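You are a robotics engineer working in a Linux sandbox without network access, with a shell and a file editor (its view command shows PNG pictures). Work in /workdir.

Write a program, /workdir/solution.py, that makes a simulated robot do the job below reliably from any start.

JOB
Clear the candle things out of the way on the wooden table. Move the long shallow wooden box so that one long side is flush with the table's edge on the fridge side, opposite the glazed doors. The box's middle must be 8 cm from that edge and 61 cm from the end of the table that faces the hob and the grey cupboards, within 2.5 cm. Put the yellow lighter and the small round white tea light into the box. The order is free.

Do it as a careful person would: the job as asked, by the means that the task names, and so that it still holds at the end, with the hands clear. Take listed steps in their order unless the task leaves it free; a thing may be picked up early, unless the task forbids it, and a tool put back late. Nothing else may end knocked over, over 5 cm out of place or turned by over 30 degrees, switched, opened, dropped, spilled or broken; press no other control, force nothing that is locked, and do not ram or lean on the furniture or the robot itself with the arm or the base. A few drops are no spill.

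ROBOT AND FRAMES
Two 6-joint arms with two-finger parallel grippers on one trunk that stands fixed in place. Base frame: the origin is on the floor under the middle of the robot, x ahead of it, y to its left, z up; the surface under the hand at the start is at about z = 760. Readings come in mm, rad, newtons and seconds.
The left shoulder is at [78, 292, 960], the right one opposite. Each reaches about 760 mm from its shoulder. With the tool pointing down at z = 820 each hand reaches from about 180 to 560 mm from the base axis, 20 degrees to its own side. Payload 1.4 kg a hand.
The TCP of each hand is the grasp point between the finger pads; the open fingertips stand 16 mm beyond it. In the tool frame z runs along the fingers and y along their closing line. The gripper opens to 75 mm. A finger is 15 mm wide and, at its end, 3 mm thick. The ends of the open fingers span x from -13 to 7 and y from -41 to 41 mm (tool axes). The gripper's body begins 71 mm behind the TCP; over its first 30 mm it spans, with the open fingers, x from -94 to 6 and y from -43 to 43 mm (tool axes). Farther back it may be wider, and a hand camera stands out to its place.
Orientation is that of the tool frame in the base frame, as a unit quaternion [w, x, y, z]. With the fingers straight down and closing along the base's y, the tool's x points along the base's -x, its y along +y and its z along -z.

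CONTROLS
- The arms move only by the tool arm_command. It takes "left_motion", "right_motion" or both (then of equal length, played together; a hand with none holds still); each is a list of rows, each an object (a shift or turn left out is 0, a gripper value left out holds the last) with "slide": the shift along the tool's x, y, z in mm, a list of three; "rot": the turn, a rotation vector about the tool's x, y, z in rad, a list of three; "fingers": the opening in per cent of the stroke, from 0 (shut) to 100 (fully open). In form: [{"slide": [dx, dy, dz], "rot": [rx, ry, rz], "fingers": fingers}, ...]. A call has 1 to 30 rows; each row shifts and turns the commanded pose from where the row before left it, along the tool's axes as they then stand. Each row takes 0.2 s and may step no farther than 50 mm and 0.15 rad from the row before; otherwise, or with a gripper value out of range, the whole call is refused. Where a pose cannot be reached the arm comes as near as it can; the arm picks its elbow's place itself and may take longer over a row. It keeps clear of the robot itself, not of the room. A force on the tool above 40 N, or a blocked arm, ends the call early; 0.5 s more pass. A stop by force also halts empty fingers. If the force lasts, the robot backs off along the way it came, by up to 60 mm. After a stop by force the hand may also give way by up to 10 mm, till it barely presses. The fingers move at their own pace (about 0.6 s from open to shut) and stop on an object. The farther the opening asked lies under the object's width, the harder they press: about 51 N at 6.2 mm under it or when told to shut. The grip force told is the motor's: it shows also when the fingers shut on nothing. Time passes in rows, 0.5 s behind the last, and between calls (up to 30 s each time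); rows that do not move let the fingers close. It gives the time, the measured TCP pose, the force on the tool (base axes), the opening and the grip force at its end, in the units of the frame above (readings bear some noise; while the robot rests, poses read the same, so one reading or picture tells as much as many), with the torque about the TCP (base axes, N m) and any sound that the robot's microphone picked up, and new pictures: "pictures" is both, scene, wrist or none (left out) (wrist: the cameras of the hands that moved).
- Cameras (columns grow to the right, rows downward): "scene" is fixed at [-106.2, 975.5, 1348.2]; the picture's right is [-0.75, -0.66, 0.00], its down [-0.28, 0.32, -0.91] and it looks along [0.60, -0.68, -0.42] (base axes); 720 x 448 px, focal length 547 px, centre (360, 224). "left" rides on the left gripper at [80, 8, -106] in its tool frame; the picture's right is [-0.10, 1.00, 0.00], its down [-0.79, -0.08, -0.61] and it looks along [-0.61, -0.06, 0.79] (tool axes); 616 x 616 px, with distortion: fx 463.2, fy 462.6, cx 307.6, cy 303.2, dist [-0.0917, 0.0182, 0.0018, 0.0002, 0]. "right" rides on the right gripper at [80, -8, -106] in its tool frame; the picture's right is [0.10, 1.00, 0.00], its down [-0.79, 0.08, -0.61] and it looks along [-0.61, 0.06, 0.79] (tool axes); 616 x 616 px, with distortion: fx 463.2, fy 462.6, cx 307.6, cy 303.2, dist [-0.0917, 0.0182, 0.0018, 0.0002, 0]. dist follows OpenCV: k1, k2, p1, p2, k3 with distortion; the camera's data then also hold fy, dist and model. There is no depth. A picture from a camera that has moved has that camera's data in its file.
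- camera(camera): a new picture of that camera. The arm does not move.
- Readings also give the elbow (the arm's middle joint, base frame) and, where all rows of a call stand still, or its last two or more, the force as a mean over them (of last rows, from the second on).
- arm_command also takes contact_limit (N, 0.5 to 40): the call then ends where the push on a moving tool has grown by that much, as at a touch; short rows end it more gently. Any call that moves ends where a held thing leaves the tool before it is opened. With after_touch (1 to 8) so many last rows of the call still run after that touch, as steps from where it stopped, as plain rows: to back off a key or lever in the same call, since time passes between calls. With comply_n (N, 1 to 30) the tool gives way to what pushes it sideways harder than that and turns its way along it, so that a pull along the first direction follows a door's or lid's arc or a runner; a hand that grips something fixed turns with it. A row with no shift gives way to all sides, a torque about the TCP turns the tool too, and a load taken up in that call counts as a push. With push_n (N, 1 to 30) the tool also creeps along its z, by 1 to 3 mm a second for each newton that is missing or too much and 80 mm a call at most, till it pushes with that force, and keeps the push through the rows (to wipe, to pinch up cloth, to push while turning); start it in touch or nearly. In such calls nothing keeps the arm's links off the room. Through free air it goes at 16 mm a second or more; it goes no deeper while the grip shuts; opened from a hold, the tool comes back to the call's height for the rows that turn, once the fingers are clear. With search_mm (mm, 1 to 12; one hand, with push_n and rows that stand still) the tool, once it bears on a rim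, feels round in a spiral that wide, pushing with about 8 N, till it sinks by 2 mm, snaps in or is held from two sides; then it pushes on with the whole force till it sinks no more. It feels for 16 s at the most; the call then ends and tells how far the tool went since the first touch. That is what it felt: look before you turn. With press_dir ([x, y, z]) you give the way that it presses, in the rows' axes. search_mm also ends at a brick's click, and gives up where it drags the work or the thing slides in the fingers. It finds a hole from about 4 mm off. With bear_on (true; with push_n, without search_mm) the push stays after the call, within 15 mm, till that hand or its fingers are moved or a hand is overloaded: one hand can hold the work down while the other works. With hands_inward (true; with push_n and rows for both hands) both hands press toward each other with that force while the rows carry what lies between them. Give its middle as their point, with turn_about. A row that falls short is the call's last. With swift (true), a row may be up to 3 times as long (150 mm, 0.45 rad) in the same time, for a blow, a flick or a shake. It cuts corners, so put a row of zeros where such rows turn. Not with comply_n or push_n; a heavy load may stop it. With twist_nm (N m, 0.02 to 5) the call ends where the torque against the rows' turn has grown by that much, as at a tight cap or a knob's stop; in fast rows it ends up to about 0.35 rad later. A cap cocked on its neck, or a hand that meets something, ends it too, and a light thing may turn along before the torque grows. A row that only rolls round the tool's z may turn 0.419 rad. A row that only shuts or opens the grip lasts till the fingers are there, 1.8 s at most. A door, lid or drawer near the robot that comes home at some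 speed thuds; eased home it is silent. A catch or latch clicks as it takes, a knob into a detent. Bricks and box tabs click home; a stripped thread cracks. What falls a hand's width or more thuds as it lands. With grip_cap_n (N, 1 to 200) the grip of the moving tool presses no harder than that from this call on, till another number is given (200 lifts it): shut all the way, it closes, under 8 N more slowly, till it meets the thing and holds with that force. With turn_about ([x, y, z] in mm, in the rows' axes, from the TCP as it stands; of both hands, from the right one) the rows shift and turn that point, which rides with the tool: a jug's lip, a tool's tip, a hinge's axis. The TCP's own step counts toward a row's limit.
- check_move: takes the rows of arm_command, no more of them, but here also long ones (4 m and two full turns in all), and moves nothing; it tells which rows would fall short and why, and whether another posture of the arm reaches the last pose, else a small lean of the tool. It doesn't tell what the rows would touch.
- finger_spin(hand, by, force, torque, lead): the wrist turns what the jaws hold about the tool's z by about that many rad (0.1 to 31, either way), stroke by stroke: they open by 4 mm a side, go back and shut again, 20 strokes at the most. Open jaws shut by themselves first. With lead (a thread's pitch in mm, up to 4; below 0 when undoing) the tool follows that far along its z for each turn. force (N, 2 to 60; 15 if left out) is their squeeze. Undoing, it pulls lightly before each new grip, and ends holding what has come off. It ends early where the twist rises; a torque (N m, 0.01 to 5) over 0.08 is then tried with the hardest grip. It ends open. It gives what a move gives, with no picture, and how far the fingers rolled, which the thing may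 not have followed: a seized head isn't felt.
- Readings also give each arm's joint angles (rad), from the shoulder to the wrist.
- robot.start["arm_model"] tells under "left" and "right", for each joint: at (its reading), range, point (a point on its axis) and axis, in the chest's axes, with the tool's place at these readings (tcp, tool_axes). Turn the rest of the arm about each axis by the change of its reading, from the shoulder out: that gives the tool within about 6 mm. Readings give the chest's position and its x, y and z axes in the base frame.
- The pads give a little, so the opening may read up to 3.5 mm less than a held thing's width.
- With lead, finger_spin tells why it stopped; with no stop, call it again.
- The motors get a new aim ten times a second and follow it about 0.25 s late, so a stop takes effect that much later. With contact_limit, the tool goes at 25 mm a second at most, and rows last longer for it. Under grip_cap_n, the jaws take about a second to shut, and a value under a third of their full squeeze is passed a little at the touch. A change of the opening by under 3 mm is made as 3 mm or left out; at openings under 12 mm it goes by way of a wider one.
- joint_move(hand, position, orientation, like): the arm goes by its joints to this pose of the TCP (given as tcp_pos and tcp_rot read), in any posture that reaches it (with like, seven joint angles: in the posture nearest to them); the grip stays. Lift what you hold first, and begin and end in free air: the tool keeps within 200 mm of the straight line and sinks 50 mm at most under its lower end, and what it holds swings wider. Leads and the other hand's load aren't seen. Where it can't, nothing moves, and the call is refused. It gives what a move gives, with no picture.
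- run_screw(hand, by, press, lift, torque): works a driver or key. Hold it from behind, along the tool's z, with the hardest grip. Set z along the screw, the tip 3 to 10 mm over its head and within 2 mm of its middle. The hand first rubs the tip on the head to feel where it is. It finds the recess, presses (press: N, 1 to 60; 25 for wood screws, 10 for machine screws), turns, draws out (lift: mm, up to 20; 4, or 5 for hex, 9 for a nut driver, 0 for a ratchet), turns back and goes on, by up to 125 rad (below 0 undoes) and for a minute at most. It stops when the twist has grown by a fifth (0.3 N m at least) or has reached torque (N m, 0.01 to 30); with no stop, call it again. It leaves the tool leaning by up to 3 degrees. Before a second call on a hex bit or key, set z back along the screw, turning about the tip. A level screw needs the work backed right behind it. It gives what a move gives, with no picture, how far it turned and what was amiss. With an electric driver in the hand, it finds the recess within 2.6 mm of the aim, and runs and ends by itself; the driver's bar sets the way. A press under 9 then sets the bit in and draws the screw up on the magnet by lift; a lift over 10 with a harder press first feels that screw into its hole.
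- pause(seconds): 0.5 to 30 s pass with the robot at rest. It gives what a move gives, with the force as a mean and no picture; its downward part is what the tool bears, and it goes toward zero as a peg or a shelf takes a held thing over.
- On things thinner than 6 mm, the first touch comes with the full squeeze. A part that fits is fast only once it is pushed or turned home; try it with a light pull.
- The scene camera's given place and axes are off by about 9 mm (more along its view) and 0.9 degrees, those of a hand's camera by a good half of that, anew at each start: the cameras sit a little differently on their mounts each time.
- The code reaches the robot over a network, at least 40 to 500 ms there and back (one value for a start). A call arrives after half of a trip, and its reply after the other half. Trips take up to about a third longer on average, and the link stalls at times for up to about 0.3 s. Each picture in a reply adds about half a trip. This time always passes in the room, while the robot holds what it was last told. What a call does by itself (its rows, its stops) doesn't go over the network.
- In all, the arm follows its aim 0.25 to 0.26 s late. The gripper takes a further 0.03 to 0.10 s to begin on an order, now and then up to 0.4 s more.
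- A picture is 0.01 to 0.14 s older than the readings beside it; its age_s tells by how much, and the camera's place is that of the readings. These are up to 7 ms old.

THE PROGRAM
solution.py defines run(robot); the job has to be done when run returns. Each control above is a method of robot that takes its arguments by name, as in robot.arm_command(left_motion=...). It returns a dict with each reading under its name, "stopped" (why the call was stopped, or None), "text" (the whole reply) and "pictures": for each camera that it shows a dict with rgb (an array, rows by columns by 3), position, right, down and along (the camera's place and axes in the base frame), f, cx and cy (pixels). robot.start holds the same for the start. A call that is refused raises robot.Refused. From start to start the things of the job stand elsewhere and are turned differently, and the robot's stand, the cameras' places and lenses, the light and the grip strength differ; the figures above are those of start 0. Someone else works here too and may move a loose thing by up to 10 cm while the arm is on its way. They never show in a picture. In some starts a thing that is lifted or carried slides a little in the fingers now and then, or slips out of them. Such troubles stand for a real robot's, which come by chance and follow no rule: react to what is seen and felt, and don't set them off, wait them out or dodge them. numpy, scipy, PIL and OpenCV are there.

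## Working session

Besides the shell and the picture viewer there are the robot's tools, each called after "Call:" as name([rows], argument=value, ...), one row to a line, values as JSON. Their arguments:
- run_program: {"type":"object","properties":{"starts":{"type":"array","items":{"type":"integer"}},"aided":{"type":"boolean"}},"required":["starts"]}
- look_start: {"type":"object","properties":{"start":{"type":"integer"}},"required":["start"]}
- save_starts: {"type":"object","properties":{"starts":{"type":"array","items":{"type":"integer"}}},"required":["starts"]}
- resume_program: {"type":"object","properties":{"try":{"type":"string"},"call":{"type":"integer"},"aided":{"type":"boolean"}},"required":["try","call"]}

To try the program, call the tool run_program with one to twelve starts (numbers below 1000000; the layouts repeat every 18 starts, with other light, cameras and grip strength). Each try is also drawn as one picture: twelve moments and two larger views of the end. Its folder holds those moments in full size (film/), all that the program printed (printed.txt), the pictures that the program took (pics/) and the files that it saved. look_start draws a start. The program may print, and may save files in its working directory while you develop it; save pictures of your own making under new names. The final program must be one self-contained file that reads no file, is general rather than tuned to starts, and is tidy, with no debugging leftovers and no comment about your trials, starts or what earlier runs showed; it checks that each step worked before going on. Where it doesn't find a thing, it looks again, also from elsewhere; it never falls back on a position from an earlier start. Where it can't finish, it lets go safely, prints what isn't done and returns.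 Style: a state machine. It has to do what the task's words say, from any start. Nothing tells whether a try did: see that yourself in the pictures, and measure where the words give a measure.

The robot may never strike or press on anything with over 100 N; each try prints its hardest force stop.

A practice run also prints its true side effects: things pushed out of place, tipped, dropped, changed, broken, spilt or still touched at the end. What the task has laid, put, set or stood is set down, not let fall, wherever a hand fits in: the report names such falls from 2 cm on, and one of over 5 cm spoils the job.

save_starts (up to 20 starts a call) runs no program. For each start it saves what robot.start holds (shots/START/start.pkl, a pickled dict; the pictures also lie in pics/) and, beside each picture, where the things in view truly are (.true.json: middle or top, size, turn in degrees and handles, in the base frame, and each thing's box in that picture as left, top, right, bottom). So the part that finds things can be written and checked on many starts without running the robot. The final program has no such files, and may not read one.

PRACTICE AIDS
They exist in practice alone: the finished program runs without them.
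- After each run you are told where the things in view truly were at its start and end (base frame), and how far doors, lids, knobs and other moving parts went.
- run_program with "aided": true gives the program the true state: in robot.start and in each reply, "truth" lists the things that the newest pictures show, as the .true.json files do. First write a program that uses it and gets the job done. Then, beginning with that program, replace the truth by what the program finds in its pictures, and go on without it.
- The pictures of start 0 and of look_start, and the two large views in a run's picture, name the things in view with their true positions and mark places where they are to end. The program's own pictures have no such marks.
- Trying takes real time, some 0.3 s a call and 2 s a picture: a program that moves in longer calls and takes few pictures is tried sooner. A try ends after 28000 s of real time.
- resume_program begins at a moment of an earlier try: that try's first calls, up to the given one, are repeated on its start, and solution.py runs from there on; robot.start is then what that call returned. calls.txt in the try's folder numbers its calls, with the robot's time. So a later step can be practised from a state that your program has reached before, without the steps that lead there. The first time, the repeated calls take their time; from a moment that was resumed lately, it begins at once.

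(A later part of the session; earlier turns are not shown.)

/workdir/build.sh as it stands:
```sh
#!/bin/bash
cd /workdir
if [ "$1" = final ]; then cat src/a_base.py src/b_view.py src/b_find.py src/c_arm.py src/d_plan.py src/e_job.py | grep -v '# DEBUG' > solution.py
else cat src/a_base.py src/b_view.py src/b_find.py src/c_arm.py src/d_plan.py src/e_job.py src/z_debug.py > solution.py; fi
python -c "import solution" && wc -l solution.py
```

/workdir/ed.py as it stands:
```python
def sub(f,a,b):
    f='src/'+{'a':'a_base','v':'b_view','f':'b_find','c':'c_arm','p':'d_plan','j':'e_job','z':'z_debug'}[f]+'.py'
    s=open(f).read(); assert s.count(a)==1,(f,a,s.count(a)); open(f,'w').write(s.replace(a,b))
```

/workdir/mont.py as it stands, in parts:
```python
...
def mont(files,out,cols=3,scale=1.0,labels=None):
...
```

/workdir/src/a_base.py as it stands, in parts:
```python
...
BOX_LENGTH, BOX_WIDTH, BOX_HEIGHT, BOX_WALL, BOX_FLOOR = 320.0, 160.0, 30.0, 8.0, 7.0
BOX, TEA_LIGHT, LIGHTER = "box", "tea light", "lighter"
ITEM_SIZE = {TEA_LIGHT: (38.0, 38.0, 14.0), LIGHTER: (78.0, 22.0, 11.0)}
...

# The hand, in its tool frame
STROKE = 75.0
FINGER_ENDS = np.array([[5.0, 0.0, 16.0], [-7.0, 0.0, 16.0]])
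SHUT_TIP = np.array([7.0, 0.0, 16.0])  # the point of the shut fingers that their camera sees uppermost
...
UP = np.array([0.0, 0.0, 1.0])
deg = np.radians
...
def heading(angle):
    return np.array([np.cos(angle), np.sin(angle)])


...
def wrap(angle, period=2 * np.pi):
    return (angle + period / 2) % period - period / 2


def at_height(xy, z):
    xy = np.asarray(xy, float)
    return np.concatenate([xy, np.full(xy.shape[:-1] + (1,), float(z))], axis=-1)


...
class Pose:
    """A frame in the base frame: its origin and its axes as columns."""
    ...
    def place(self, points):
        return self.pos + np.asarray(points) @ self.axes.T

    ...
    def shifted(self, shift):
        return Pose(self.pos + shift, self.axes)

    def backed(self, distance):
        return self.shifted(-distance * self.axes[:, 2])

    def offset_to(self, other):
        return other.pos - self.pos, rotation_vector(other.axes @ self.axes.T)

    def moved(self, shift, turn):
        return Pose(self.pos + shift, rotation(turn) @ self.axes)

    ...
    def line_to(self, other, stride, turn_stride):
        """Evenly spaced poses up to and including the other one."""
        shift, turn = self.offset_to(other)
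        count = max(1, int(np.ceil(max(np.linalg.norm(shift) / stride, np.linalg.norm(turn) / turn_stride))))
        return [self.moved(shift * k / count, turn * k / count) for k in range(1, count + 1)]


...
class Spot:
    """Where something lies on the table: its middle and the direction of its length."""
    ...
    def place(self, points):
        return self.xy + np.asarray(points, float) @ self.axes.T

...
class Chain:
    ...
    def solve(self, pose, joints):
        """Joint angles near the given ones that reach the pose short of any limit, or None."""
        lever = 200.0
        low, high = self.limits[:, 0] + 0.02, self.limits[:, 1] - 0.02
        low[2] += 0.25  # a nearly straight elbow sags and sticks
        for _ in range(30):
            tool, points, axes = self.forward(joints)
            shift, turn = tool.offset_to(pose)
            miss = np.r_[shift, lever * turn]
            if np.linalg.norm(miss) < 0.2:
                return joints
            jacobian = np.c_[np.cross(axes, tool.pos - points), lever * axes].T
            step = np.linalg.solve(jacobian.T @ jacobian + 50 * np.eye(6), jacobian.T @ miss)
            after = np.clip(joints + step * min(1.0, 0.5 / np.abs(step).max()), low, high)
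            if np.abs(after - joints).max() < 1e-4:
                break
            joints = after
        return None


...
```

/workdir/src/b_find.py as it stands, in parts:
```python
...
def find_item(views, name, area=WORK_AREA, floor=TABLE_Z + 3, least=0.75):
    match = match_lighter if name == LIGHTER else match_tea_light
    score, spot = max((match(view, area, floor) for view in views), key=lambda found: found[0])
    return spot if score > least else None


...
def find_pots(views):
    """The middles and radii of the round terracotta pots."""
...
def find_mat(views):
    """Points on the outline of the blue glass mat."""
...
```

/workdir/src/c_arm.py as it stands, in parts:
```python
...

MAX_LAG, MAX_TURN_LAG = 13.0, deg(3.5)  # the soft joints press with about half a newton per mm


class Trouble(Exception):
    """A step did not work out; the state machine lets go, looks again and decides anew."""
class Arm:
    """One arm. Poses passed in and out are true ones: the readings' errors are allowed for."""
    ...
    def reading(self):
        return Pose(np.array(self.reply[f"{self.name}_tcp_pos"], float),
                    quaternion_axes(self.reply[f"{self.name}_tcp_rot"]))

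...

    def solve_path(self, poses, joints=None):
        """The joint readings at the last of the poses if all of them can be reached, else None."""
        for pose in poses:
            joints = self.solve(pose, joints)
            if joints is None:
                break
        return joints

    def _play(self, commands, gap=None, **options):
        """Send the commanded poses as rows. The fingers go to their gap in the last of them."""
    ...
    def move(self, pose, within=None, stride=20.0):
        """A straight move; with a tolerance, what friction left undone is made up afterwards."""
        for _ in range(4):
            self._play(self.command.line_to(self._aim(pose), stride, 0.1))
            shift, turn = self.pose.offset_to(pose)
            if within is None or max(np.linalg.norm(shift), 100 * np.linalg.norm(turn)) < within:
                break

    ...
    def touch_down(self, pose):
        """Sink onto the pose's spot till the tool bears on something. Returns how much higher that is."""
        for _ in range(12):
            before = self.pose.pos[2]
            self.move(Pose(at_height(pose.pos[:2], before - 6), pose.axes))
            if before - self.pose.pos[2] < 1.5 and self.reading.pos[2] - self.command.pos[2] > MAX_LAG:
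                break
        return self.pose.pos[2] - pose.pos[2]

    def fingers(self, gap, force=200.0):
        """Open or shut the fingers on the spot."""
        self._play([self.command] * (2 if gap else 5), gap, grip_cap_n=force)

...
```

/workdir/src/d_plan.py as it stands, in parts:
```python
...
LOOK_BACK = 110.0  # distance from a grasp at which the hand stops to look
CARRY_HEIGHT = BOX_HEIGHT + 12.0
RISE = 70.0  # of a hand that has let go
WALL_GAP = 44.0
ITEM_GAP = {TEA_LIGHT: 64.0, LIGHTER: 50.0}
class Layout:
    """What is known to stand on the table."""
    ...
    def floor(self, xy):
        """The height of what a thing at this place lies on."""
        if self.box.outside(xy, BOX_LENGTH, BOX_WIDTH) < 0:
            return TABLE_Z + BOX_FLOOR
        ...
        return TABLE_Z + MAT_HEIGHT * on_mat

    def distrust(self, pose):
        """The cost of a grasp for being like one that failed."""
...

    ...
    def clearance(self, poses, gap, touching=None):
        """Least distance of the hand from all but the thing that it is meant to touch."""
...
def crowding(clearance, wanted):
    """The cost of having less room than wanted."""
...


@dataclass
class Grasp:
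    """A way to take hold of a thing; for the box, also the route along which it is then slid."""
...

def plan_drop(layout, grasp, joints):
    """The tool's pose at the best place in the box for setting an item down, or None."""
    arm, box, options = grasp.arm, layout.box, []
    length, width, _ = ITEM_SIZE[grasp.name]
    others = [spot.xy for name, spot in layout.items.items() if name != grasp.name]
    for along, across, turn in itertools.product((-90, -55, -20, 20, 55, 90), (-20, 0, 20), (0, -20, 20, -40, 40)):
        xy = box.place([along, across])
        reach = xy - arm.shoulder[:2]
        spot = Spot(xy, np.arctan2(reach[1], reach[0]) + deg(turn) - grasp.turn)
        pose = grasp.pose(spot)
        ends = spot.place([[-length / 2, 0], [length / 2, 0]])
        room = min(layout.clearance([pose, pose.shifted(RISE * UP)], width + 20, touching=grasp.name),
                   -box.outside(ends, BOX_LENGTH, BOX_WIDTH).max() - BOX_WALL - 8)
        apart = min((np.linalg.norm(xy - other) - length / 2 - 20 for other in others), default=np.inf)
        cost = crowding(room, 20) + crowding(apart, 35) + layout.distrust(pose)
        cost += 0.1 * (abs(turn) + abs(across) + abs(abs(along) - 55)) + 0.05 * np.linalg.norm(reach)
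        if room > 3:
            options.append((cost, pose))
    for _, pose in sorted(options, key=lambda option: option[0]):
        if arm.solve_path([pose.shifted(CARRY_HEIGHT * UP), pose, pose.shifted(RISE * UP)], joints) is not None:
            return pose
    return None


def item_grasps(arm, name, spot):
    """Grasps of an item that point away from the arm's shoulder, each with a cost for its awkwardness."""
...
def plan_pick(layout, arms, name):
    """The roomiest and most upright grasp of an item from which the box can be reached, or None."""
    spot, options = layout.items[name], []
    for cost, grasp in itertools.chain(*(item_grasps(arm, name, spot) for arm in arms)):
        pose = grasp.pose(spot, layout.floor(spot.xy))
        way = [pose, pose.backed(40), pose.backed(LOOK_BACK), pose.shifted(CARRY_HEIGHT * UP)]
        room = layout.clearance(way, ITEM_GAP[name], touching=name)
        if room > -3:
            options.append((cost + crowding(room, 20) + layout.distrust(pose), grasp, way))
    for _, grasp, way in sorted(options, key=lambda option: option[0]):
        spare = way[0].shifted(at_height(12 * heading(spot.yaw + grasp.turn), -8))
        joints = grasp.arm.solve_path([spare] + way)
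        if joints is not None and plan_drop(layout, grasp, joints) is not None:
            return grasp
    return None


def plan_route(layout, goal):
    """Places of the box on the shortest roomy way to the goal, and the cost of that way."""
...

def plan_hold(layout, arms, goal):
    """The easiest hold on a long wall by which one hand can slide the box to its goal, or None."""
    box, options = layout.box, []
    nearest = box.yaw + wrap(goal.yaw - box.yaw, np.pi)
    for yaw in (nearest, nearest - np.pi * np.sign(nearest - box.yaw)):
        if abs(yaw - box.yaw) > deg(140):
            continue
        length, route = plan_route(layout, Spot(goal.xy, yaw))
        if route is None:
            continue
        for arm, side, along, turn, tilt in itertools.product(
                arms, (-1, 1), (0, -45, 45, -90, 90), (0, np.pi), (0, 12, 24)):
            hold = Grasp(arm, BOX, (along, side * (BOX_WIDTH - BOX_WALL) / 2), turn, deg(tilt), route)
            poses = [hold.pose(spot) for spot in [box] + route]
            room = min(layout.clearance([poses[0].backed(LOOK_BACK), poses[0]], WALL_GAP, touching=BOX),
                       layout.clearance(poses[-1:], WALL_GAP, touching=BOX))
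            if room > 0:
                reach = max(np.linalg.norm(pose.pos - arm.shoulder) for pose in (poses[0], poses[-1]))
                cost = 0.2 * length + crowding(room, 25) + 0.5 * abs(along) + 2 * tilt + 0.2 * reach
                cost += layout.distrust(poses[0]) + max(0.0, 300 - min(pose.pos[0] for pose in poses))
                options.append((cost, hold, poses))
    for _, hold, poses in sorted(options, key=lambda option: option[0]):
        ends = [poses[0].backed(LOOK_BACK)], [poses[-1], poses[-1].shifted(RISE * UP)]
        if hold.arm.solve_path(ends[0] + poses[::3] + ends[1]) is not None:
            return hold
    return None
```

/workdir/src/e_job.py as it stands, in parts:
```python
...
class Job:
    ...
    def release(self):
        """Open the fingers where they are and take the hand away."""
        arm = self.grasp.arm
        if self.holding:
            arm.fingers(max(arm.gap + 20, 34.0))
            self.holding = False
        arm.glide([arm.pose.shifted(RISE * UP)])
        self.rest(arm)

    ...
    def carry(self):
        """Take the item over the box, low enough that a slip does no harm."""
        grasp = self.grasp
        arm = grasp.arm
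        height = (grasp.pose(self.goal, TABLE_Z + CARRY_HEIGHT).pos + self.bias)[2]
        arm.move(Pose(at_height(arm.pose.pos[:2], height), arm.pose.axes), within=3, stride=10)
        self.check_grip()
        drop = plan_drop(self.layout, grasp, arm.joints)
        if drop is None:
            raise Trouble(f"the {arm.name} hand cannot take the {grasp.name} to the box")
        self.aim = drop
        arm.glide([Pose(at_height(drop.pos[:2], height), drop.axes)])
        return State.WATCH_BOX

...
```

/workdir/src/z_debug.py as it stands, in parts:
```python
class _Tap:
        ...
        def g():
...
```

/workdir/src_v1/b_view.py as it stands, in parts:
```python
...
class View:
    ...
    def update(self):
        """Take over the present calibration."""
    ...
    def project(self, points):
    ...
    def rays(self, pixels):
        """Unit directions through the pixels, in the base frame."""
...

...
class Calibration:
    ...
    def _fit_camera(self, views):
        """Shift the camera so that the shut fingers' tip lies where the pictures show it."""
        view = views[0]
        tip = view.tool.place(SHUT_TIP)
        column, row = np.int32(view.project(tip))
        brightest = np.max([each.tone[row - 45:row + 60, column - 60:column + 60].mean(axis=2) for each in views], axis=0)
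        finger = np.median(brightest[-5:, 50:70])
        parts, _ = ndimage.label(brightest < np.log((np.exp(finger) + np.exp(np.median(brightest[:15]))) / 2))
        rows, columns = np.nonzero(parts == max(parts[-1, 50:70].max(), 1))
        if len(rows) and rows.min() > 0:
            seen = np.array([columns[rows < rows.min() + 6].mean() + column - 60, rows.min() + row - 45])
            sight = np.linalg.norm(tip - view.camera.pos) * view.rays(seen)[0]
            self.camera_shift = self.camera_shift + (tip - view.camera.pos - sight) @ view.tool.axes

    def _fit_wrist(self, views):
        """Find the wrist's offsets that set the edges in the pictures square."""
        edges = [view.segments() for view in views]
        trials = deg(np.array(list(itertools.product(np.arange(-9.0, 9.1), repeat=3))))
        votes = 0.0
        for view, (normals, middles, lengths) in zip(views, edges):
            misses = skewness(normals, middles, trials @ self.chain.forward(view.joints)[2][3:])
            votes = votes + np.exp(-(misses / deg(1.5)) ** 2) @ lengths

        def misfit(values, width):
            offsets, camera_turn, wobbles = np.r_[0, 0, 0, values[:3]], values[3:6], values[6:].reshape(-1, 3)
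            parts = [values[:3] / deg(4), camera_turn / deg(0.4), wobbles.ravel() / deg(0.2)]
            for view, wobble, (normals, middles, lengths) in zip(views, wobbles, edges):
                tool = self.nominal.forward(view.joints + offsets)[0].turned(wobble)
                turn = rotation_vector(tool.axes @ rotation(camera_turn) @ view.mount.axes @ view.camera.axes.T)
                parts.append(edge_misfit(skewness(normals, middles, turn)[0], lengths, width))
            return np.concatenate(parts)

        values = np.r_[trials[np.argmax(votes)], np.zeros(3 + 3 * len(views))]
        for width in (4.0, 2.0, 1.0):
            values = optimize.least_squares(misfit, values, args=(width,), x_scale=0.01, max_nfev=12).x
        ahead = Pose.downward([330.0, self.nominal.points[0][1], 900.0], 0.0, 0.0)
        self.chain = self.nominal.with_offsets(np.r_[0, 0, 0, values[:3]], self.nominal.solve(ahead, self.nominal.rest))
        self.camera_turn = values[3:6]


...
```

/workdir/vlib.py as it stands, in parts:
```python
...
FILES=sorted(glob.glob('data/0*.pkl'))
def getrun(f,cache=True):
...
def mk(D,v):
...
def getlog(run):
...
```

View /workdir/x.png

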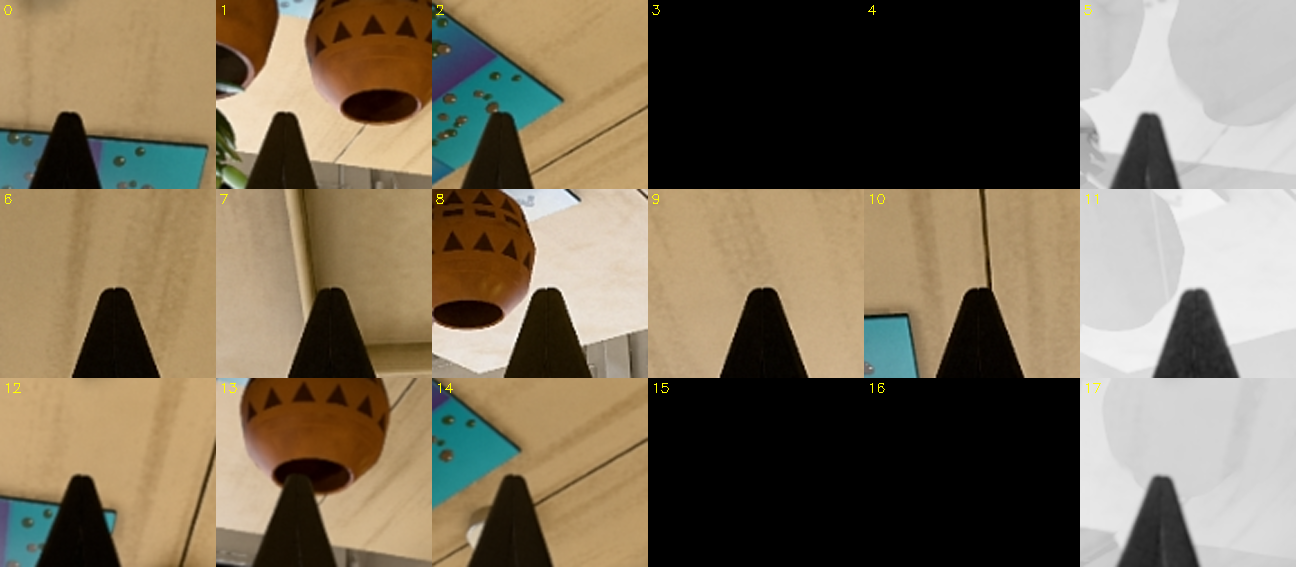

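```bash
cd /workdir && python - <<'E'
s=open('src/b_view.py').read()
i=s.index("        view = views[0]\n        tip ="); j=s.index("    def _fit_wrist")
s=s[:i]+'''        view = views[0]
        tip = view.tool.place(SHUT_TIP)
        left, top = np.int32(view.project(tip)) - [90, 60]
        brightest = np.max([each.tone[top:top + 140, left:left + 180].max(axis=2) for each in views], axis=0)
        lowest_row = ndimage.uniform_filter1d(brightest[-1], 21)
        dark = ndimage.binary_opening(brightest < (lowest_row.min() + np.median(brightest[:30])) / 2, iterations=2)
        parts, _ = ndimage.label(dark)
        rows, columns = np.nonzero(parts == parts[-4, np.argmin(lowest_row)])
        if rows.min() > 0:
            seen = np.array([left + columns[rows < rows.min() + 6].mean(), top + rows.min() - 1])
            sight = np.linalg.norm(tip - view.camera.pos) * view.rays(seen)[0]
            self.camera_shift = (tip - view.camera.pos - sight) @ view.tool.axes

'''+s[j:]
open('src/b_view.py','w').write(s)
E
cat > t_tip.py <<'E'
from vlib import *
ims=[];lab=[]
for f in FILES+sorted(glob.glob('runs/01[245]_*'))+sorted(glob.glob('runs/01[6-9]_*')):
    D=getrun(f) if f.endswith('pkl') else getlog(f[5:])
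    for n,c in D['cal'].items():
        old=c.camera_shift; c.camera_shift=np.zeros(3)
        W=[mk(D,v) for v in D['V'] if v['arm']==n and v['tag']=='survey' and v['k']<=17][:5]
        W=[w for w in W if w.gap<3]
        if not W: continue
        w=W[0]; col,row=np.int32(w.project(w.tool.place(SHUT_TIP)))
        c._fit_camera(W); w.update(); p=w.project(w.tool.place(SHUT_TIP))
        im=np.ascontiguousarray(w.v['p']['rgb'][...,::-1]).copy(); cv2.circle(im,tuple(np.int32(np.round(p))),1,(0,255,0),-1)
        ims.append(im[row-45:row+45,col-60:col+60]); lab.append(f[5:].replace('start','').replace('.pkl','')+n[0])
        if np.abs(old-c.camera_shift).max()>0.8: print(f,n,old,c.camera_shift)
mont(ims,'x.png',11,1.0,lab)
E
python t_tip.py
```

```text
runs/014_start20 left [0. 0. 0.] [ 2.  -6.2  0.9]
runs/015_start25 right [11.2 -8.8  8.3] [4.9 6.4 2.7]
runs/015_start28 right [-0.1 13.  -0.2] [ 0.1 -0.7  0.1]
```

View /workdir/x.png

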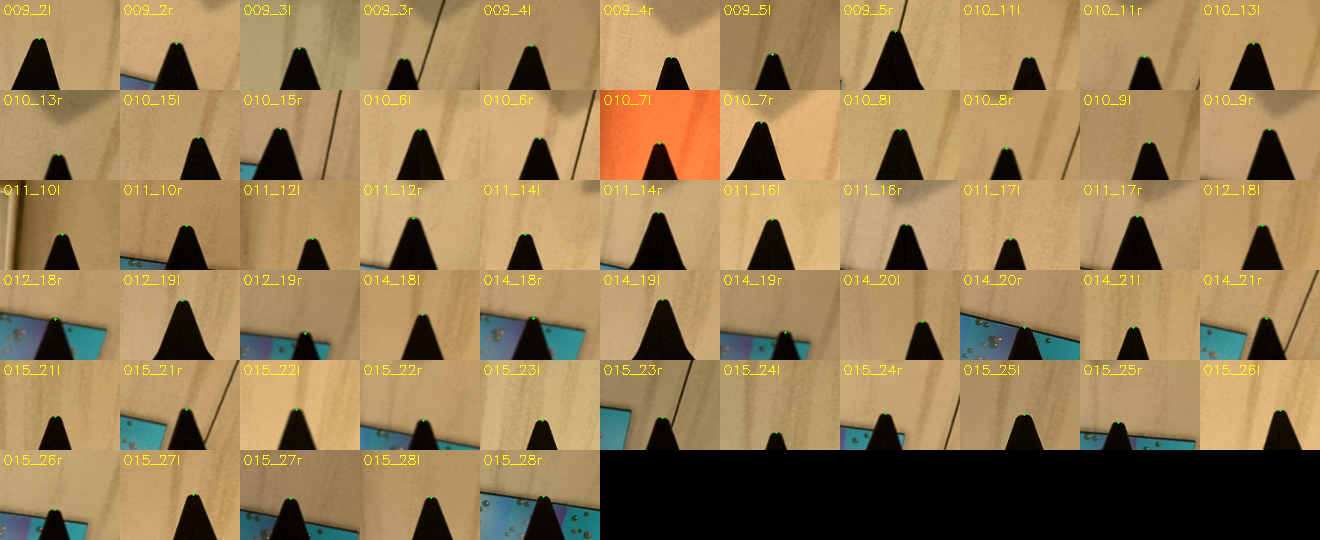

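```bash
cd /workdir && python - <<'E'
from ed import sub
sub('c','''MAX_LAG, MAX_TURN_LAG = 13.0, deg(3.5)  # the soft joints press with about half a newton per mm
''','''MAX_LAG, MAX_TURN_LAG = 13.0, deg(3.5)  # the soft joints press with about half a newton per mm
TOUCH_FORCE = 5.0  # upward; more than the joints' friction shows
EASY_BEND = 0.95  # a straighter elbow makes the hand jerk
''')
sub('c','''    def solve_path(self, poses, joints=None):
        """The joint readings at the last of the poses if all of them can be reached, else None."""
        for pose in poses:
            joints = self.solve(pose, joints)
            if joints is None:
                break
        return joints
''','''    def strain(self, poses):
        """The cost of stretching through the poses; it is infinite if one of them is out of reach."""
        joints, bend = self.joints, EASY_BEND
        for pose in poses:
            joints = self.solve(pose, joints)
            if joints is None:
                return np.inf
            bend = min(bend, joints[ELBOW])
        return 60.0 * (EASY_BEND - bend)
''')
sub('a','low[2] += 0.25  # a nearly straight elbow sags and sticks','low[ELBOW] += 0.25  # a nearly straight elbow sags and sticks')
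sub('a','# The hand, in its tool frame\n','# The arm, and the hand in its tool frame\nELBOW = 2  # its place among the joints\n')
sub('c','''        for _ in range(12):
            before = self.pose.pos[2]
            self.move(Pose(at_height(pose.pos[:2], before - 6), pose.axes))
            if before - self.pose.pos[2] < 1.5 and self.reading.pos[2] - self.command.pos[2] > MAX_LAG:
                break
        return self.pose.pos[2] - pose.pos[2]
''','''        stalls = 0
        for _ in range(20):
            before = self.pose.pos[2]
            self.move(Pose(at_height(pose.pos[:2], before - 6), pose.axes))
            stalls = stalls + 1 if before - self.pose.pos[2] < 1.5 else 0
            pressing = (self.reading.pos[2] - self.command.pos[2] > MAX_LAG
                        and self.reply[f"{self.name}_wrist_force"][2] > TOUCH_FORCE)
            if stalls > (0 if pressing else 4):
                break
        return self.pose.pos[2] - pose.pos[2]

    def ease(self):
        """Stop pressing, so that the hand does not spring when the fingers open."""
        shift, turn = self.reading.offset_to(self.command)
        self._play(self.command.line_to(self.reading.moved(0.3 * shift, 0.3 * turn), 15.0, 0.1))
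''')
sub('j','''        if self.holding:
            arm.fingers(''','''        if self.holding:
            arm.ease()
            arm.fingers(''')
sub('j','plan_drop(self.layout, grasp, arm.joints)','plan_drop(self.layout, grasp)')
sub('p','''@dataclass
class Grasp:''','''def cheapest(options, surcharge):
    """Of (cost, option) pairs, the option that costs least with its surcharge, or None."""
    least, best = np.inf, None
    for cost, option in sorted(options, key=lambda pair: pair[0]):
        if cost >= least:
            break
        cost += surcharge(option)
        if cost < least:
            least, best = cost, option
    return best


@dataclass
class Grasp:''')
sub('p','def plan_drop(layout, grasp, joints):','def plan_drop(layout, grasp):')
sub('p','''    for _, pose in sorted(options, key=lambda option: option[0]):
        if arm.solve_path([pose.shifted(CARRY_HEIGHT * UP), pose, pose.shifted(RISE * UP)], joints) is not None:
            return pose
    return None
''','''    return cheapest(options, lambda pose: arm.strain([pose.shifted(RISE * UP), pose]))
''')
sub('p','''    spot, options = layout.items[name], []
    for cost, grasp in itertools.chain(*(item_grasps(arm, name, spot) for arm in arms)):
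        pose = grasp.pose(spot, layout.floor(spot.xy))
        way = [pose, pose.backed(40), pose.backed(LOOK_BACK), pose.shifted(CARRY_HEIGHT * UP)]
        room = layout.clearance(way, ITEM_GAP[name], touching=name)
        if room > -3:
            options.append((cost + crowding(room, 20) + layout.distrust(pose), grasp, way))
    for _, grasp, way in sorted(options, key=lambda option: option[0]):
        spare = way[0].shifted(at_height(12 * heading(spot.yaw + grasp.turn), -8))
        joints = grasp.arm.solve_path([spare] + way)
        if joints is not None and plan_drop(layout, grasp, joints) is not None:
            return grasp
    return None
''','''    spot = layout.items[name]

    def surcharge(grasp):
        pose = grasp.pose(spot, layout.floor(spot.xy))
        way = [pose.backed(LOOK_BACK), pose.backed(40), pose, pose.shifted(CARRY_HEIGHT * UP)]
        room = layout.clearance(way, ITEM_GAP[name], touching=name)
        if room < -3:
            return np.inf
        overshoot = pose.shifted(at_height(12 * heading(spot.yaw + grasp.turn), -8))
        return crowding(room, 20) + layout.distrust(pose) + grasp.arm.strain(way + [overshoot])

    options = [option for arm in arms for option in item_grasps(arm, name, spot)]
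    for _ in range(8):
        best = cheapest(options, surcharge)
        if best is None or plan_drop(layout, best) is not None:
            return best
        options = [(cost, grasp) for cost, grasp in options if grasp.arm is not best.arm or grasp.tilt != best.tilt]
    return None
''')
sub('p','''    for _, hold, poses in sorted(options, key=lambda option: option[0]):
        ends = [poses[0].backed(LOOK_BACK)], [poses[-1], poses[-1].shifted(RISE * UP)]
        if hold.arm.solve_path(ends[0] + poses[::3] + ends[1]) is not None:
            return hold
    return None''','''    return cheapest(options, surcharge)''')
s=open('src/d_plan.py').read()
i=s.index('def plan_hold')
s=s[:i]+'''def plan_hold(layout, arms, goal):
    """The easiest hold on a long wall by which one hand can slide the box to its goal, or None."""
    box, options = layout.box, []

    def surcharge(grasp):
        poses = [grasp.pose(spot) for spot in [box] + grasp.route[2:-1:3] + grasp.route[-1:]]
        way = [poses[0].backed(LOOK_BACK), *poses, poses[-1].shifted(RISE * UP)]
        room = layout.clearance(way, WALL_GAP, touching=BOX)
        if room < 0:
            return np.inf
        reach = max(np.linalg.norm(pose.pos - grasp.arm.shoulder) for pose in poses)
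        return crowding(room, 25) + layout.distrust(poses[0]) + 0.2 * reach + grasp.arm.strain(way)

    nearest = box.yaw + wrap(goal.yaw - box.yaw, np.pi)
    for yaw in (nearest, nearest - np.pi * np.sign(nearest - box.yaw)):
        length, route = plan_route(layout, Spot(goal.xy, yaw)) if abs(yaw - box.yaw) < deg(140) else (np.inf, None)
        if route is not None:
            for arm, side, along, turn, tilt in itertools.product(
                    arms, (-1, 1), (0, -45, 45, -90, 90), (0, np.pi), (0, 12, 24)):
                point = (along, side * (BOX_WIDTH - BOX_WALL) / 2)
                ends_outside = route[-1].place(point)[0] < goal.xy[0]  # on the wall at the table's edge
                options.append((0.2 * length + 0.5 * abs(along) + 2 * tilt + 45 * ends_outside,
                                Grasp(arm, BOX, point, turn, deg(tilt), route)))
    return cheapest(options, surcharge)
'''
open('src/d_plan.py','w').write(s)
E
./build.sh; cat > t_plan.py <<'E'
from vlib import *
for _f in('c_arm','d_plan'): exec(open(f'src/{_f}.py').read())
class R: pass
def setup(run,recal=True):
    D=getlog(run); r=R(); r.start=D['start']; arms=[Arm(r,'left'),Arm(r,'right')]; W={}
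    for a in arms:
        a.calibration=c=D['cal'][a.name]; W[a.name]=[mk(D,v) for v in D['V'] if v['arm']==a.name and v['tag']=='survey']
        if recal:
            c.camera_shift=np.zeros(3); [w.update() for w in W[a.name]]; c._fit_camera(W[a.name]); [w.update() for w in W[a.name]]
        a.reply=next(x for x in D['L'] if x['tag'] in('grasp_box','pick'))
        a.reply=[x for x in D['L'] if x['tag'] in('survey','decide') and 'left_tcp_pos' in x][:19][-1]
    lay=Layout(); ev=W['left']+W['right']; lay.pots,lay.mat=find_pots(ev),find_mat(ev); T={}
    for v in D['V']:
        if v['tag']=='survey': T=v['T']
    sp=lambda n: Spot(np.array(T[n]['centre'][:2],float),deg(T[n]['yaw']))
    lay.box=sp('seed box'); lay.items={n:find_item(ev,n) or sp(n) for n in ITEM_SIZE}
    return D,arms,lay,Spot(np.array([331,D['ty']-278.]),np.pi/2)
def show(g): return 'None' if g is None else f"{g.arm.name[0]} turn {np.degrees(g.turn):.0f} tilt {np.degrees(g.tilt):.0f} {np.array(g.point)}"
if __name__=='__main__':
  for run in sys.argv[1:]:
    D,arms,lay,goal=setup(run[5:]); t=time.time(); h=plan_hold(lay,arms,goal); t1=time.time(); lay.box=goal; out=[f'{show(h)} {t1-t:.1f}s']
    for n in ITEM_SIZE:
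        t=time.time(); g=plan_pick(lay,arms,n); out.append(f'{show(g)} el {g.arm.solve(g.pose(lay.items[n]))[2]:.2f} {time.time()-t:.1f}s')
    print(run[5:],' | '.join(out),[np.r_[p-[0,D['ty']-330],r].round() for p,r in lay.pots])
E
python t_plan.py runs/015_* | sed 's/array//g'
```

```text
1300 solution.py
015_start21 l turn 0 tilt 0 [ 0. 76.] 0.7s | r turn 32 tilt 18 [0. 0.] el 1.05 0.7s | r turn -180 tilt 42 [13.  0.] el 1.69 0.1s [([ 676., -171.,   44.]), ([665., -52.,  42.])]
015_start22 l turn 0 tilt 0 [-45.  76.] 0.8s | l turn -20 tilt 30 [0. 0.] el 1.06 0.9s | r turn -180 tilt 39 [6. 0.] el 1.65 0.1s [([ 681., -174.,   47.]), ([664., -52.,  41.])]
015_start23 l turn 0 tilt 0 [ 0. 76.] 0.8s | l turn -27 tilt 27 [0. 0.] el 1.12 1.0s | r turn -180 tilt 42 [13.  0.] el 1.61 0.1s [([ 678., -173.,   47.]), ([668., -53.,  41.])]
015_start24 l turn 0 tilt 0 [ 0. 76.] 0.6s | r turn 32 tilt 18 [0. 0.] el 1.08 0.6s | r turn -180 tilt 42 [6. 0.] el 1.71 0.1s [([ 677., -173.,   45.]), ([668., -51.,  44.])]
015_start25 l turn 0 tilt 0 [ 0. 76.] 0.8s | l turn -21 tilt 30 [0. 0.] el 1.10 1.1s | r turn 0 tilt 33 [-6.  0.] el 1.50 0.1s [([ 679., -178.,   49.]), ([659., -55.,  41.])]
015_start26 l turn 0 tilt 0 [ 0. 76.] 0.7s | l turn -32 tilt 18 [0. 0.] el 1.08 0.7s | r turn -180 tilt 42 [6. 0.] el 1.60 0.1s [([ 680., -177.,   49.]), ([667., -54.,  43.])]
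015_start27 l turn 0 tilt 0 [ 0. 76.] 0.6s | l turn -23 tilt 33 [0. 0.] el 1.07 1.1s | r turn -180 tilt 42 [6. 0.] el 1.70 0.1s [([ 684., -175.,   51.]), ([664., -53.,  43.])]
015_start28 l turn 0 tilt 0 [-45.  76.] 0.9s | l turn -24 tilt 15 [0. 0.] el 1.04 0.3s | r turn -180 tilt 42 [6. 0.] el 1.52 0.1s [([ 681., -173.,   47.]), ([666., -53.,  40.])]
```

Call:
run_program(starts=[25,28,29,30,31,32,33,34,35], aided=true)

```text
start 25: the program ran to its end; ended at 248 s after 211 calls; force stops 0; side effects: none; picture: runs/016_start25/film.png
truly, at the start (base frame, mm): seed box middle [476.0, 323.0, 775.0], turned 0.0 degrees; drop-leaf table top [650.0, 330.0, 760.0], turned 0.0 degrees; lighter middle [564.0, -135.0, 769.0], turned 42.0 degrees; tea light middle [594.0, 97.0, 767.0], turned -117.0 degrees; glass table mat middle [600.0, -123.0, 762.0], turned 0.0 degrees; carved coconut bowl middle [662.0, -52.0, 823.0], turned 0.0 degrees
truly, at the end (base frame, mm): seed box middle [337.0, 62.0, 775.0], turned -90.0 degrees; drop-leaf table top [650.0, 330.0, 760.0], turned 0.0 degrees; lighter middle [322.0, -15.0, 772.0], turned 69.0 degrees; tea light middle [324.0, 118.0, 774.0], turned -132.0 degrees; glass table mat middle [600.0, -123.0, 762.0], turned 0.0 degrees
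truly, parts that move: table leaf turns from 0 (shut) to 90 (open) degrees: -0 at the start, -0 to -0 on the way, -0 at the end
Done: the box is in its place with both things in it
{'box': 3, 'tea light': 1, 'lighter': 1} goal [323.1  64.1] box [324.8  59.3]

start 28: the program ran to its end; ended at 173 s after 149 calls; force stops 0; side effects: none; picture: runs/016_start28/film.png
truly, at the start (base frame, mm): seed box middle [507.0, 326.0, 775.0], turned 0.0 degrees; drop-leaf table top [650.0, 380.0, 760.0], turned 0.0 degrees; lighter middle [564.0, -85.0, 769.0], turned 42.0 degrees; tea light middle [534.0, 86.0, 767.0], turned 143.0 degrees; glass table mat middle [600.0, -73.0, 762.0], turned 0.0 degrees; carved coconut bowl middle [662.0, -2.0, 823.0], turned 0.0 degrees
truly, at the end (base frame, mm): seed box middle [332.0, 106.0, 775.0], turned -90.0 degrees; drop-leaf table top [650.0, 380.0, 760.0], turned 0.0 degrees; lighter middle [328.0, 32.0, 772.0], turned 51.0 degrees; tea light middle [336.0, 160.0, 774.0], turned 139.0 degrees; glass table mat middle [600.0, -73.0, 762.0], turned 0.0 degrees
truly, parts that move: table leaf turns from 0 (shut) to 90 (open) degrees: -0 at the start, -0 to -0 on the way, -0 at the end
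Done: the box is in its place with both things in it
{'box': 1, 'tea light': 1, 'lighter': 1} goal [333.5  99.4] box [338.4 104.2]

start 29: the program ran to its end; ended at 248 s after 160 calls; force stops 0; side effects: none; picture: runs/016_start29/film.png
truly, at the start (base frame, mm): seed box middle [479.0, 143.0, 775.0], turned 0.0 degrees; drop-leaf table top [650.0, 330.0, 760.0], turned 0.0 degrees; lighter middle [564.0, -135.0, 769.0], turned 42.0 degrees; tea light middle [577.0, 30.0, 767.0], turned 104.0 degrees; glass table mat middle [600.0, -123.0, 762.0], turned 0.0 degrees
truly, at the end (base frame, mm): seed box middle [334.0, 57.0, 775.0], turned -90.0 degrees; drop-leaf table top [650.0, 330.0, 760.0], turned 0.0 degrees; lighter middle [319.0, -14.0, 772.0], turned 48.0 degrees; tea light middle [329.0, 109.0, 774.0], turned 96.0 degrees; glass table mat middle [600.0, -123.0, 762.0], turned 0.0 degrees
truly, parts that move: table leaf turns from 0 (shut) to 90 (open) degrees: -0 at the start, -0 to -0 on the way, -0 at the end
PICK: the lighter is no longer where it was
Done: the box is in its place with both things in it
{'box': 1, 'tea light': 1, 'lighter': 2, 'troubles': 1} goal [325.3  56.8] box [326.4  53.2]

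start 30: the program ran to its end; ended at 215 s after 153 calls; force stops 0; side effects: none; picture: runs/016_start30/film.png
truly, at the start (base frame, mm): seed box middle [404.0, 297.0, 775.0], turned 0.0 degrees; drop-leaf table top [650.0, 380.0, 760.0], turned 0.0 degrees; lighter middle [564.0, -85.0, 769.0], turned 42.0 degrees; tea light middle [545.0, 84.0, 767.0], turned -116.0 degrees; glass table mat middle [600.0, -73.0, 762.0], turned 0.0 degrees; carved coconut bowl middle [662.0, -2.0, 823.0], turned 0.0 degrees; jade plant middle [690.0, -125.0, 854.0], turned 0.0 degrees
truly, at the end (base frame, mm): seed box middle [333.0, 103.0, 775.0], turned 90.0 degrees; drop-leaf table top [650.0, 380.0, 760.0], turned 0.0 degrees; lighter middle [328.0, 21.0, 772.0], turned 71.0 degrees; tea light middle [332.0, 157.0, 774.0], turned -129.0 degrees; glass table mat middle [600.0, -73.0, 762.0], turned 0.0 degrees
truly, parts that move: table leaf turns from 0 (shut) to 90 (open) degrees: -0 at the start, -0 to -0 on the way, -0 at the end
PICK: the tea light is no longer where it was
Done: the box is in its place with both things in it
{'box': 1, 'tea light': 2, 'troubles': 1, 'lighter': 1} goal [332.7 100.1] box [336.7  99. ]

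start 31: the program ran to its end; ended at 200 s after 166 calls; force stops 0; side effects: none; picture: runs/016_start31/film.png
truly, at the start (base frame, mm): seed box middle [407.0, 212.0, 775.0], turned 0.0 degrees; drop-leaf table top [650.0, 330.0, 760.0], turned 0.0 degrees; lighter middle [564.0, -135.0, 769.0], turned 42.0 degrees; tea light middle [629.0, 66.0, 767.0], turned 125.0 degrees; glass table mat middle [600.0, -123.0, 762.0], turned 0.0 degrees; carved coconut bowl middle [662.0, -52.0, 823.0], turned 0.0 degrees
truly, at the end (base frame, mm): seed box middle [332.0, 59.0, 775.0], turned -90.0 degrees; drop-leaf table top [650.0, 330.0, 760.0], turned 0.0 degrees; lighter middle [322.0, -15.0, 772.0], turned 47.0 degrees; tea light middle [334.0, 112.0, 774.0], turned 113.0 degrees; glass table mat middle [600.0, -123.0, 762.0], turned 0.0 degrees
truly, parts that move: table leaf turns from 0 (shut) to 90 (open) degrees: -0 at the start, -0 to -0 on the way, -0 at the end
Done: the box is in its place with both things in it
{'box': 1, 'tea light': 1, 'lighter': 1} goal [330.6  55.8] box [332.5  55.4]

start 32: the program ran to its end; ended at 193 s after 140 calls; force stops 0; side effects: none; picture: runs/016_start32/film.png
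truly, at the start (base frame, mm): seed box middle [391.0, 260.0, 775.0], turned 0.0 degrees; drop-leaf table top [650.0, 380.0, 760.0], turned 0.0 degrees; lighter middle [564.0, -85.0, 769.0], turned 42.0 degrees; tea light middle [615.0, 154.0, 767.0], turned -177.0 degrees; glass table mat middle [600.0, -73.0, 762.0], turned 0.0 degrees; carved coconut bowl middle [662.0, -2.0, 823.0], turned 0.0 degrees; jade plant middle [690.0, -125.0, 854.0], turned 0.0 degrees
truly, at the end (base frame, mm): seed box middle [331.0, 102.0, 775.0], turned 90.0 degrees; drop-leaf table top [650.0, 380.0, 760.0], turned 0.0 degrees; lighter middle [322.0, 27.0, 772.0], turned 51.0 degrees; tea light middle [334.0, 154.0, 774.0], turned 169.0 degrees; glass table mat middle [600.0, -73.0, 762.0], turned 0.0 degrees
truly, parts that move: table leaf turns from 0 (shut) to 90 (open) degrees: -0 at the start, -0 to -0 on the way, -0 at the end
Done: the box is in its place with both things in it
{'box': 1, 'tea light': 1, 'lighter': 1} goal [332.3 104. ] box [335.5  98. ]

start 33: the program ran to its end; ended at 209 s after 152 calls; force stops 0; side effects: none; picture: runs/016_start33/film.png
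truly, at the start (base frame, mm): seed box middle [523.0, 121.0, 775.0], turned 0.0 degrees; drop-leaf table top [650.0, 280.0, 760.0], turned 0.0 degrees; lighter middle [564.0, -185.0, 769.0], turned 42.0 degrees; tea light middle [490.0, -22.0, 767.0], turned -29.0 degrees; glass table mat middle [600.0, -173.0, 762.0], turned 0.0 degrees; carved coconut bowl middle [662.0, -102.0, 823.0], turned 0.0 degrees; jade plant middle [690.0, -225.0, 854.0], turned 0.0 degrees
truly, at the end (base frame, mm): seed box middle [332.0, 7.0, 775.0], turned -91.0 degrees; drop-leaf table top [650.0, 280.0, 760.0], turned 0.0 degrees; lighter middle [337.0, 36.0, 772.0], turned 72.0 degrees; tea light middle [320.0, -55.0, 774.0], turned -20.0 degrees; glass table mat middle [600.0, -173.0, 762.0], turned 0.0 degrees
truly, parts that move: table leaf turns from 0 (shut) to 90 (open) degrees: -0 at the start, -0 to -0 on the way, -0 at the end
Done: the box is in its place with both things in it
{'box': 1, 'tea light': 1, 'lighter': 1} goal [328.4   7.8] box [328.3   4.1]

start 34: the program ran to its end; ended at 189 s after 142 calls; force stops 0; side effects: none; picture: runs/016_start34/film.png
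truly, at the start (base frame, mm): seed box middle [477.0, 289.0, 775.0], turned 0.0 degrees; drop-leaf table top [650.0, 380.0, 760.0], turned 0.0 degrees; lighter middle [564.0, -85.0, 769.0], turned 42.0 degrees; tea light middle [573.0, 112.0, 767.0], turned -115.0 degrees; glass table mat middle [600.0, -73.0, 762.0], turned 0.0 degrees; carved coconut bowl middle [662.0, -2.0, 823.0], turned 0.0 degrees; jade plant middle [690.0, -125.0, 854.0], turned 0.0 degrees
truly, at the end (base frame, mm): seed box middle [332.0, 100.0, 775.0], turned 90.0 degrees; drop-leaf table top [650.0, 380.0, 760.0], turned 0.0 degrees; lighter middle [325.0, 22.0, 772.0], turned 50.0 degrees; tea light middle [333.0, 155.0, 774.0], turned -124.0 degrees; glass table mat middle [600.0, -73.0, 762.0], turned 0.0 degrees
truly, parts that move: table leaf turns from 0 (shut) to 90 (open) degrees: -0 at the start, -0 to -0 on the way, -0 at the end
Done: the box is in its place with both things in it
{'box': 1, 'tea light': 1, 'lighter': 1} goal [334.7  97.4] box [339.3  95.8]

start 35: the program ran to its end; ended at 349 s after 338 calls; force stops 0; side effects: none; picture: runs/016_start35/film.png
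truly, at the start (base frame, mm): seed box middle [509.0, 266.0, 775.0], turned 0.0 degrees; drop-leaf table top [650.0, 380.0, 760.0], turned 0.0 degrees; lighter middle [564.0, -85.0, 769.0], turned 42.0 degrees; tea light middle [646.0, 93.0, 767.0], turned -179.0 degrees; glass table mat middle [600.0, -73.0, 762.0], turned 0.0 degrees; carved coconut bowl middle [662.0, -2.0, 823.0], turned 0.0 degrees; jade plant middle [690.0, -125.0, 854.0], turned 0.0 degrees
truly, at the end (base frame, mm): seed box middle [330.0, 113.0, 775.0], turned -91.0 degrees; drop-leaf table top [650.0, 380.0, 760.0], turned 0.0 degrees; lighter middle [315.0, 30.0, 772.0], turned 53.0 degrees; tea light middle [351.0, 163.0, 774.0], turned -153.0 degrees
PICK: the fingers do not get round the tea light
PICK: the fingers do not hold the tea light
PICK: the lighter is no longer where it was
Done: the box is in its place with both things in it
{'box': 1, 'tea light': 3, 'troubles': 3, 'lighter': 2} goal [331.7 103.2] box [333.  109.9]
```

```bash
cd /workdir; cp solution.py sol_016.py; for s in 35 29 30 25; do grep -E '^(==|!!)' runs/016_start$s/trace.txt | grep -v -E 'recover|carry->|set_down->|slide_box|watch_box' | cut -c1-130 | head -32; echo; done
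```

```text
== survey->DECIDE call 16 box [513.8 262.6  -0.6] lig [ 574.5  -86.6 -135.4] tea [652.5  89.    0. ] goal [331.7 103.2] pots [arra
== decide->GRASP_BOX call 18 left turn 0 tilt 0 [-45.  76.]
== grasp_box->SLIDE_BOX call 37 bias [-1.2 -0.8  3.4] gap 6.8
== look->DECIDE call 68 box [332.8 109.9  89. ] lig [ 567.2  -81.5 -140.8] tea [645.   93.5   0. ]
== decide->PICK call 69 left turn -49 tilt 42 [0. 0.]
!!    down 4.8 -12.7 4.1
!!    down 5.4 -7.6 4.4
!!    down 8.9 -12.7 2.0
!! PICK: the fingers do not get round the tea light
== look->DECIDE call 150 box [332.8 110.1  89. ] lig [ 574.4  -81.5 -136.3] tea [646.5  95.    0. ]
== decide->PICK call 151 left turn -29 tilt 42 [0. 0.]
!!    down 17.4 -8.7 -17.7
!!    down 18.6 0.9 5.6
!! PICK: the fingers do not hold the tea light
== look->DECIDE call 207 box [332.9 110.4  89. ] lig [ 574.5  -82.1 -136.1] tea [648.   96.5   0. ]
== decide->PICK call 208 left turn -49 tilt 42 [0. 0.]
!!    down 5.2 -17.5 -0.6
!!    down 4.8 -3.7 3.3
== pick->CARRY call 257 bias [0.  0.  4.8] gap 36.7
== look->DECIDE call 284 box [333.  109.9  89. ] tea [354. 161.   0.] lig [ 575.   -82.  -135.5]
== decide->PICK call 285 right turn -180 tilt 42 [6. 0.]
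!! PICK: the lighter is no longer where it was
== look->DECIDE call 297 box [332.9 110.2  89.1] tea [354.  162.5   0. ] lig [ 557.8   -5.6 -139.4]
== decide->PICK call 298 right turn -180 tilt 39 [6. 0.]
!!    down 2.3 -5.4 0.3
== pick->CARRY call 314 bias [0.  0.  2.3] gap 21.3
== look->DECIDE call 338 box [333.  109.9  89. ] lig [320.3  36.2  54.3] tea [354. 161.   0.]
== decide->FINISH call 338
!! Done: the box is in its place with both things in it
== finish->END call 338
!! {'box': 1, 'tea light': 3, 'troubles': 3, 'lighter': 2} goal [331.7 103.2] box [333.  109.9]

== survey->DECIDE call 16 box [473.8 142.8   0.4] tea [570.   33.5   0. ] lig [ 565.1 -133.6   45.7] goal [325.3  56.8] pots [arra
== decide->GRASP_BOX call 18 left turn 0 tilt 0 [ 0. 76.]
== grasp_box->SLIDE_BOX call 34 bias [ 6.  -2.9  3.1] gap 6.6
== look->DECIDE call 65 box [326.7  53.6  89.8] lig [ 577.1 -137.  -139.6] tea [571.5  35.    0. ]
== decide->PICK call 66 left turn -27 tilt 30 [0. 0.]
!!    down 2.3 -2.8 -0.2
== pick->CARRY call 78 bias [0.  0.  2.3] gap 36.3
== look->DECIDE call 104 box [326.6  53.2  89.8] tea [327. 110.   0.] lig [ 576.8 -137.3 -138.9]
== decide->PICK call 105 right turn -180 tilt 42 [13.  0.]
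!! PICK: the lighter is no longer where it was
== look->DECIDE call 117 box [326.7  53.6  89.9] tea [328.5 110.    0. ] lig [ 496.6  -90.  -136.8]
== decide->PICK call 118 right turn -180 tilt 9 [6. 0.]
!!    down 1.3 -4.9 1.2
== pick->CARRY call 137 bias [0.  0.  1.3] gap 21.4
== look->DECIDE call 160 box [326.4  53.2  89.8] tea [327. 110.   0.] lig [322.  -11.6  48.8]
== decide->FINISH call 160
!! Done: the box is in its place with both things in it
== finish->END call 160
!! {'box': 1, 'tea light': 1, 'lighter': 2, 'troubles': 1} goal [325.3  56.8] box [326.4  53.2]

== survey->DECIDE call 16 box [407.2 293.5  -0.3] tea [546.   84.5   0. ] lig [ 571.3  -85.2 -135.5] goal [332.7 100.1] pots [arra
== decide->GRASP_BOX call 18 left turn 0 tilt 0 [  0. -76.]
== grasp_box->SLIDE_BOX call 34 bias [1.2 0.2 3.3] gap 6.8
== look->DECIDE call 56 box [336.7  99.2  90.3] lig [ 574.5  -81.1 -138.6] tea [544.5  86.    0. ]
== decide->PICK call 57 left turn -24 tilt 18 [0. 0.]
!! PICK: the tea light is no longer where it was
== look->DECIDE call 68 box [336.8  99.6  90.3] lig [ 575.7  -79.7 -139.6] tea [592.5 125.    0. ]
== decide->PICK call 69 left turn -18 tilt 24 [0. 0.]
!!    down 0.1 -1.9 0.0
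== pick->CARRY call 85 bias [0.  0.  0.1] gap 36.3
== look->DECIDE call 110 box [336.6  99.3  90.3] tea [336.  156.5   0. ] lig [ 574.5  -81.1 -138.7]
== decide->PICK call 111 right turn -180 tilt 42 [6. 0.]
!!    down 1.0 -4.5 1.2
== pick->CARRY call 128 bias [0. 0. 1.] gap 21.1
== look->DECIDE call 153 box [336.7  99.   90.3] tea [336.  156.5   0. ] lig [333.5  26.6  71.9]
== decide->FINISH call 153
!! Done: the box is in its place with both things in it
== finish->END call 153
!! {'box': 1, 'tea light': 2, 'troubles': 1, 'lighter': 1} goal [332.7 100.1] box [336.7  99. ]

== survey->DECIDE call 16 box [465.  324.6   0.2] tea [594.   96.5   0. ] lig [ 565.4 -132.  -135.5] goal [323.1  64.1] pots [arra
== decide->GRASP_BOX call 18 left turn 0 tilt 0 [ 0. 76.]
== grasp_box->SLIDE_BOX call 37 bias [-17.9  -1.9   3.3] gap 6.7
== look->DECIDE call 64 box [294.4  30.8  90.2] lig [ 584.6 -139.1 -138.9] tea [588. 107.   0.]
== decide->GRASP_BOX call 65 left turn 180 tilt 0 [  0. -76.]
== grasp_box->SLIDE_BOX call 81 bias [ 15.2 -11.9   5.7] gap 6.7
== look->DECIDE call 96 box [327.4  -3.3  89.7] lig [ 582.2 -142.8 -139.3] tea [588. 107.   0.]
== decide->GRASP_BOX call 97 left turn 180 tilt 0 [  0. -76.]
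== grasp_box->SLIDE_BOX call 115 bias [ 15.2 -12.1   5.6] gap 6.7
== look->DECIDE call 131 box [324.9  59.3  89.5] lig [ 582.2 -141.  -140.6] tea [588. 107.   0.]
== decide->PICK call 132 left turn -20 tilt 27 [0. 0.]
!!    down 2.0 -1.6 -1.7
== pick->CARRY call 147 bias [0. 0. 2.] gap 36.2
== look->DECIDE call 172 box [324.7  59.1  89.5] tea [321.  120.5   0. ] lig [ 581.7 -141.  -140.1]
== decide->PICK call 173 right turn -180 tilt 42 [20.  0.]
!!    down 1.6 -7.6 -1.4
== pick->CARRY call 186 bias [0.  0.  1.6] gap 21.1
== look->DECIDE call 211 box [324.8  59.3  89.5] tea [321.  120.5   0. ] lig [321.  -12.8  70.7]
== decide->FINISH call 211
!! Done: the box is in its place with both things in it
== finish->END call 211
!! {'box': 3, 'tea light': 1, 'lighter': 1} goal [323.1  64.1] box [324.8  59.3]
```

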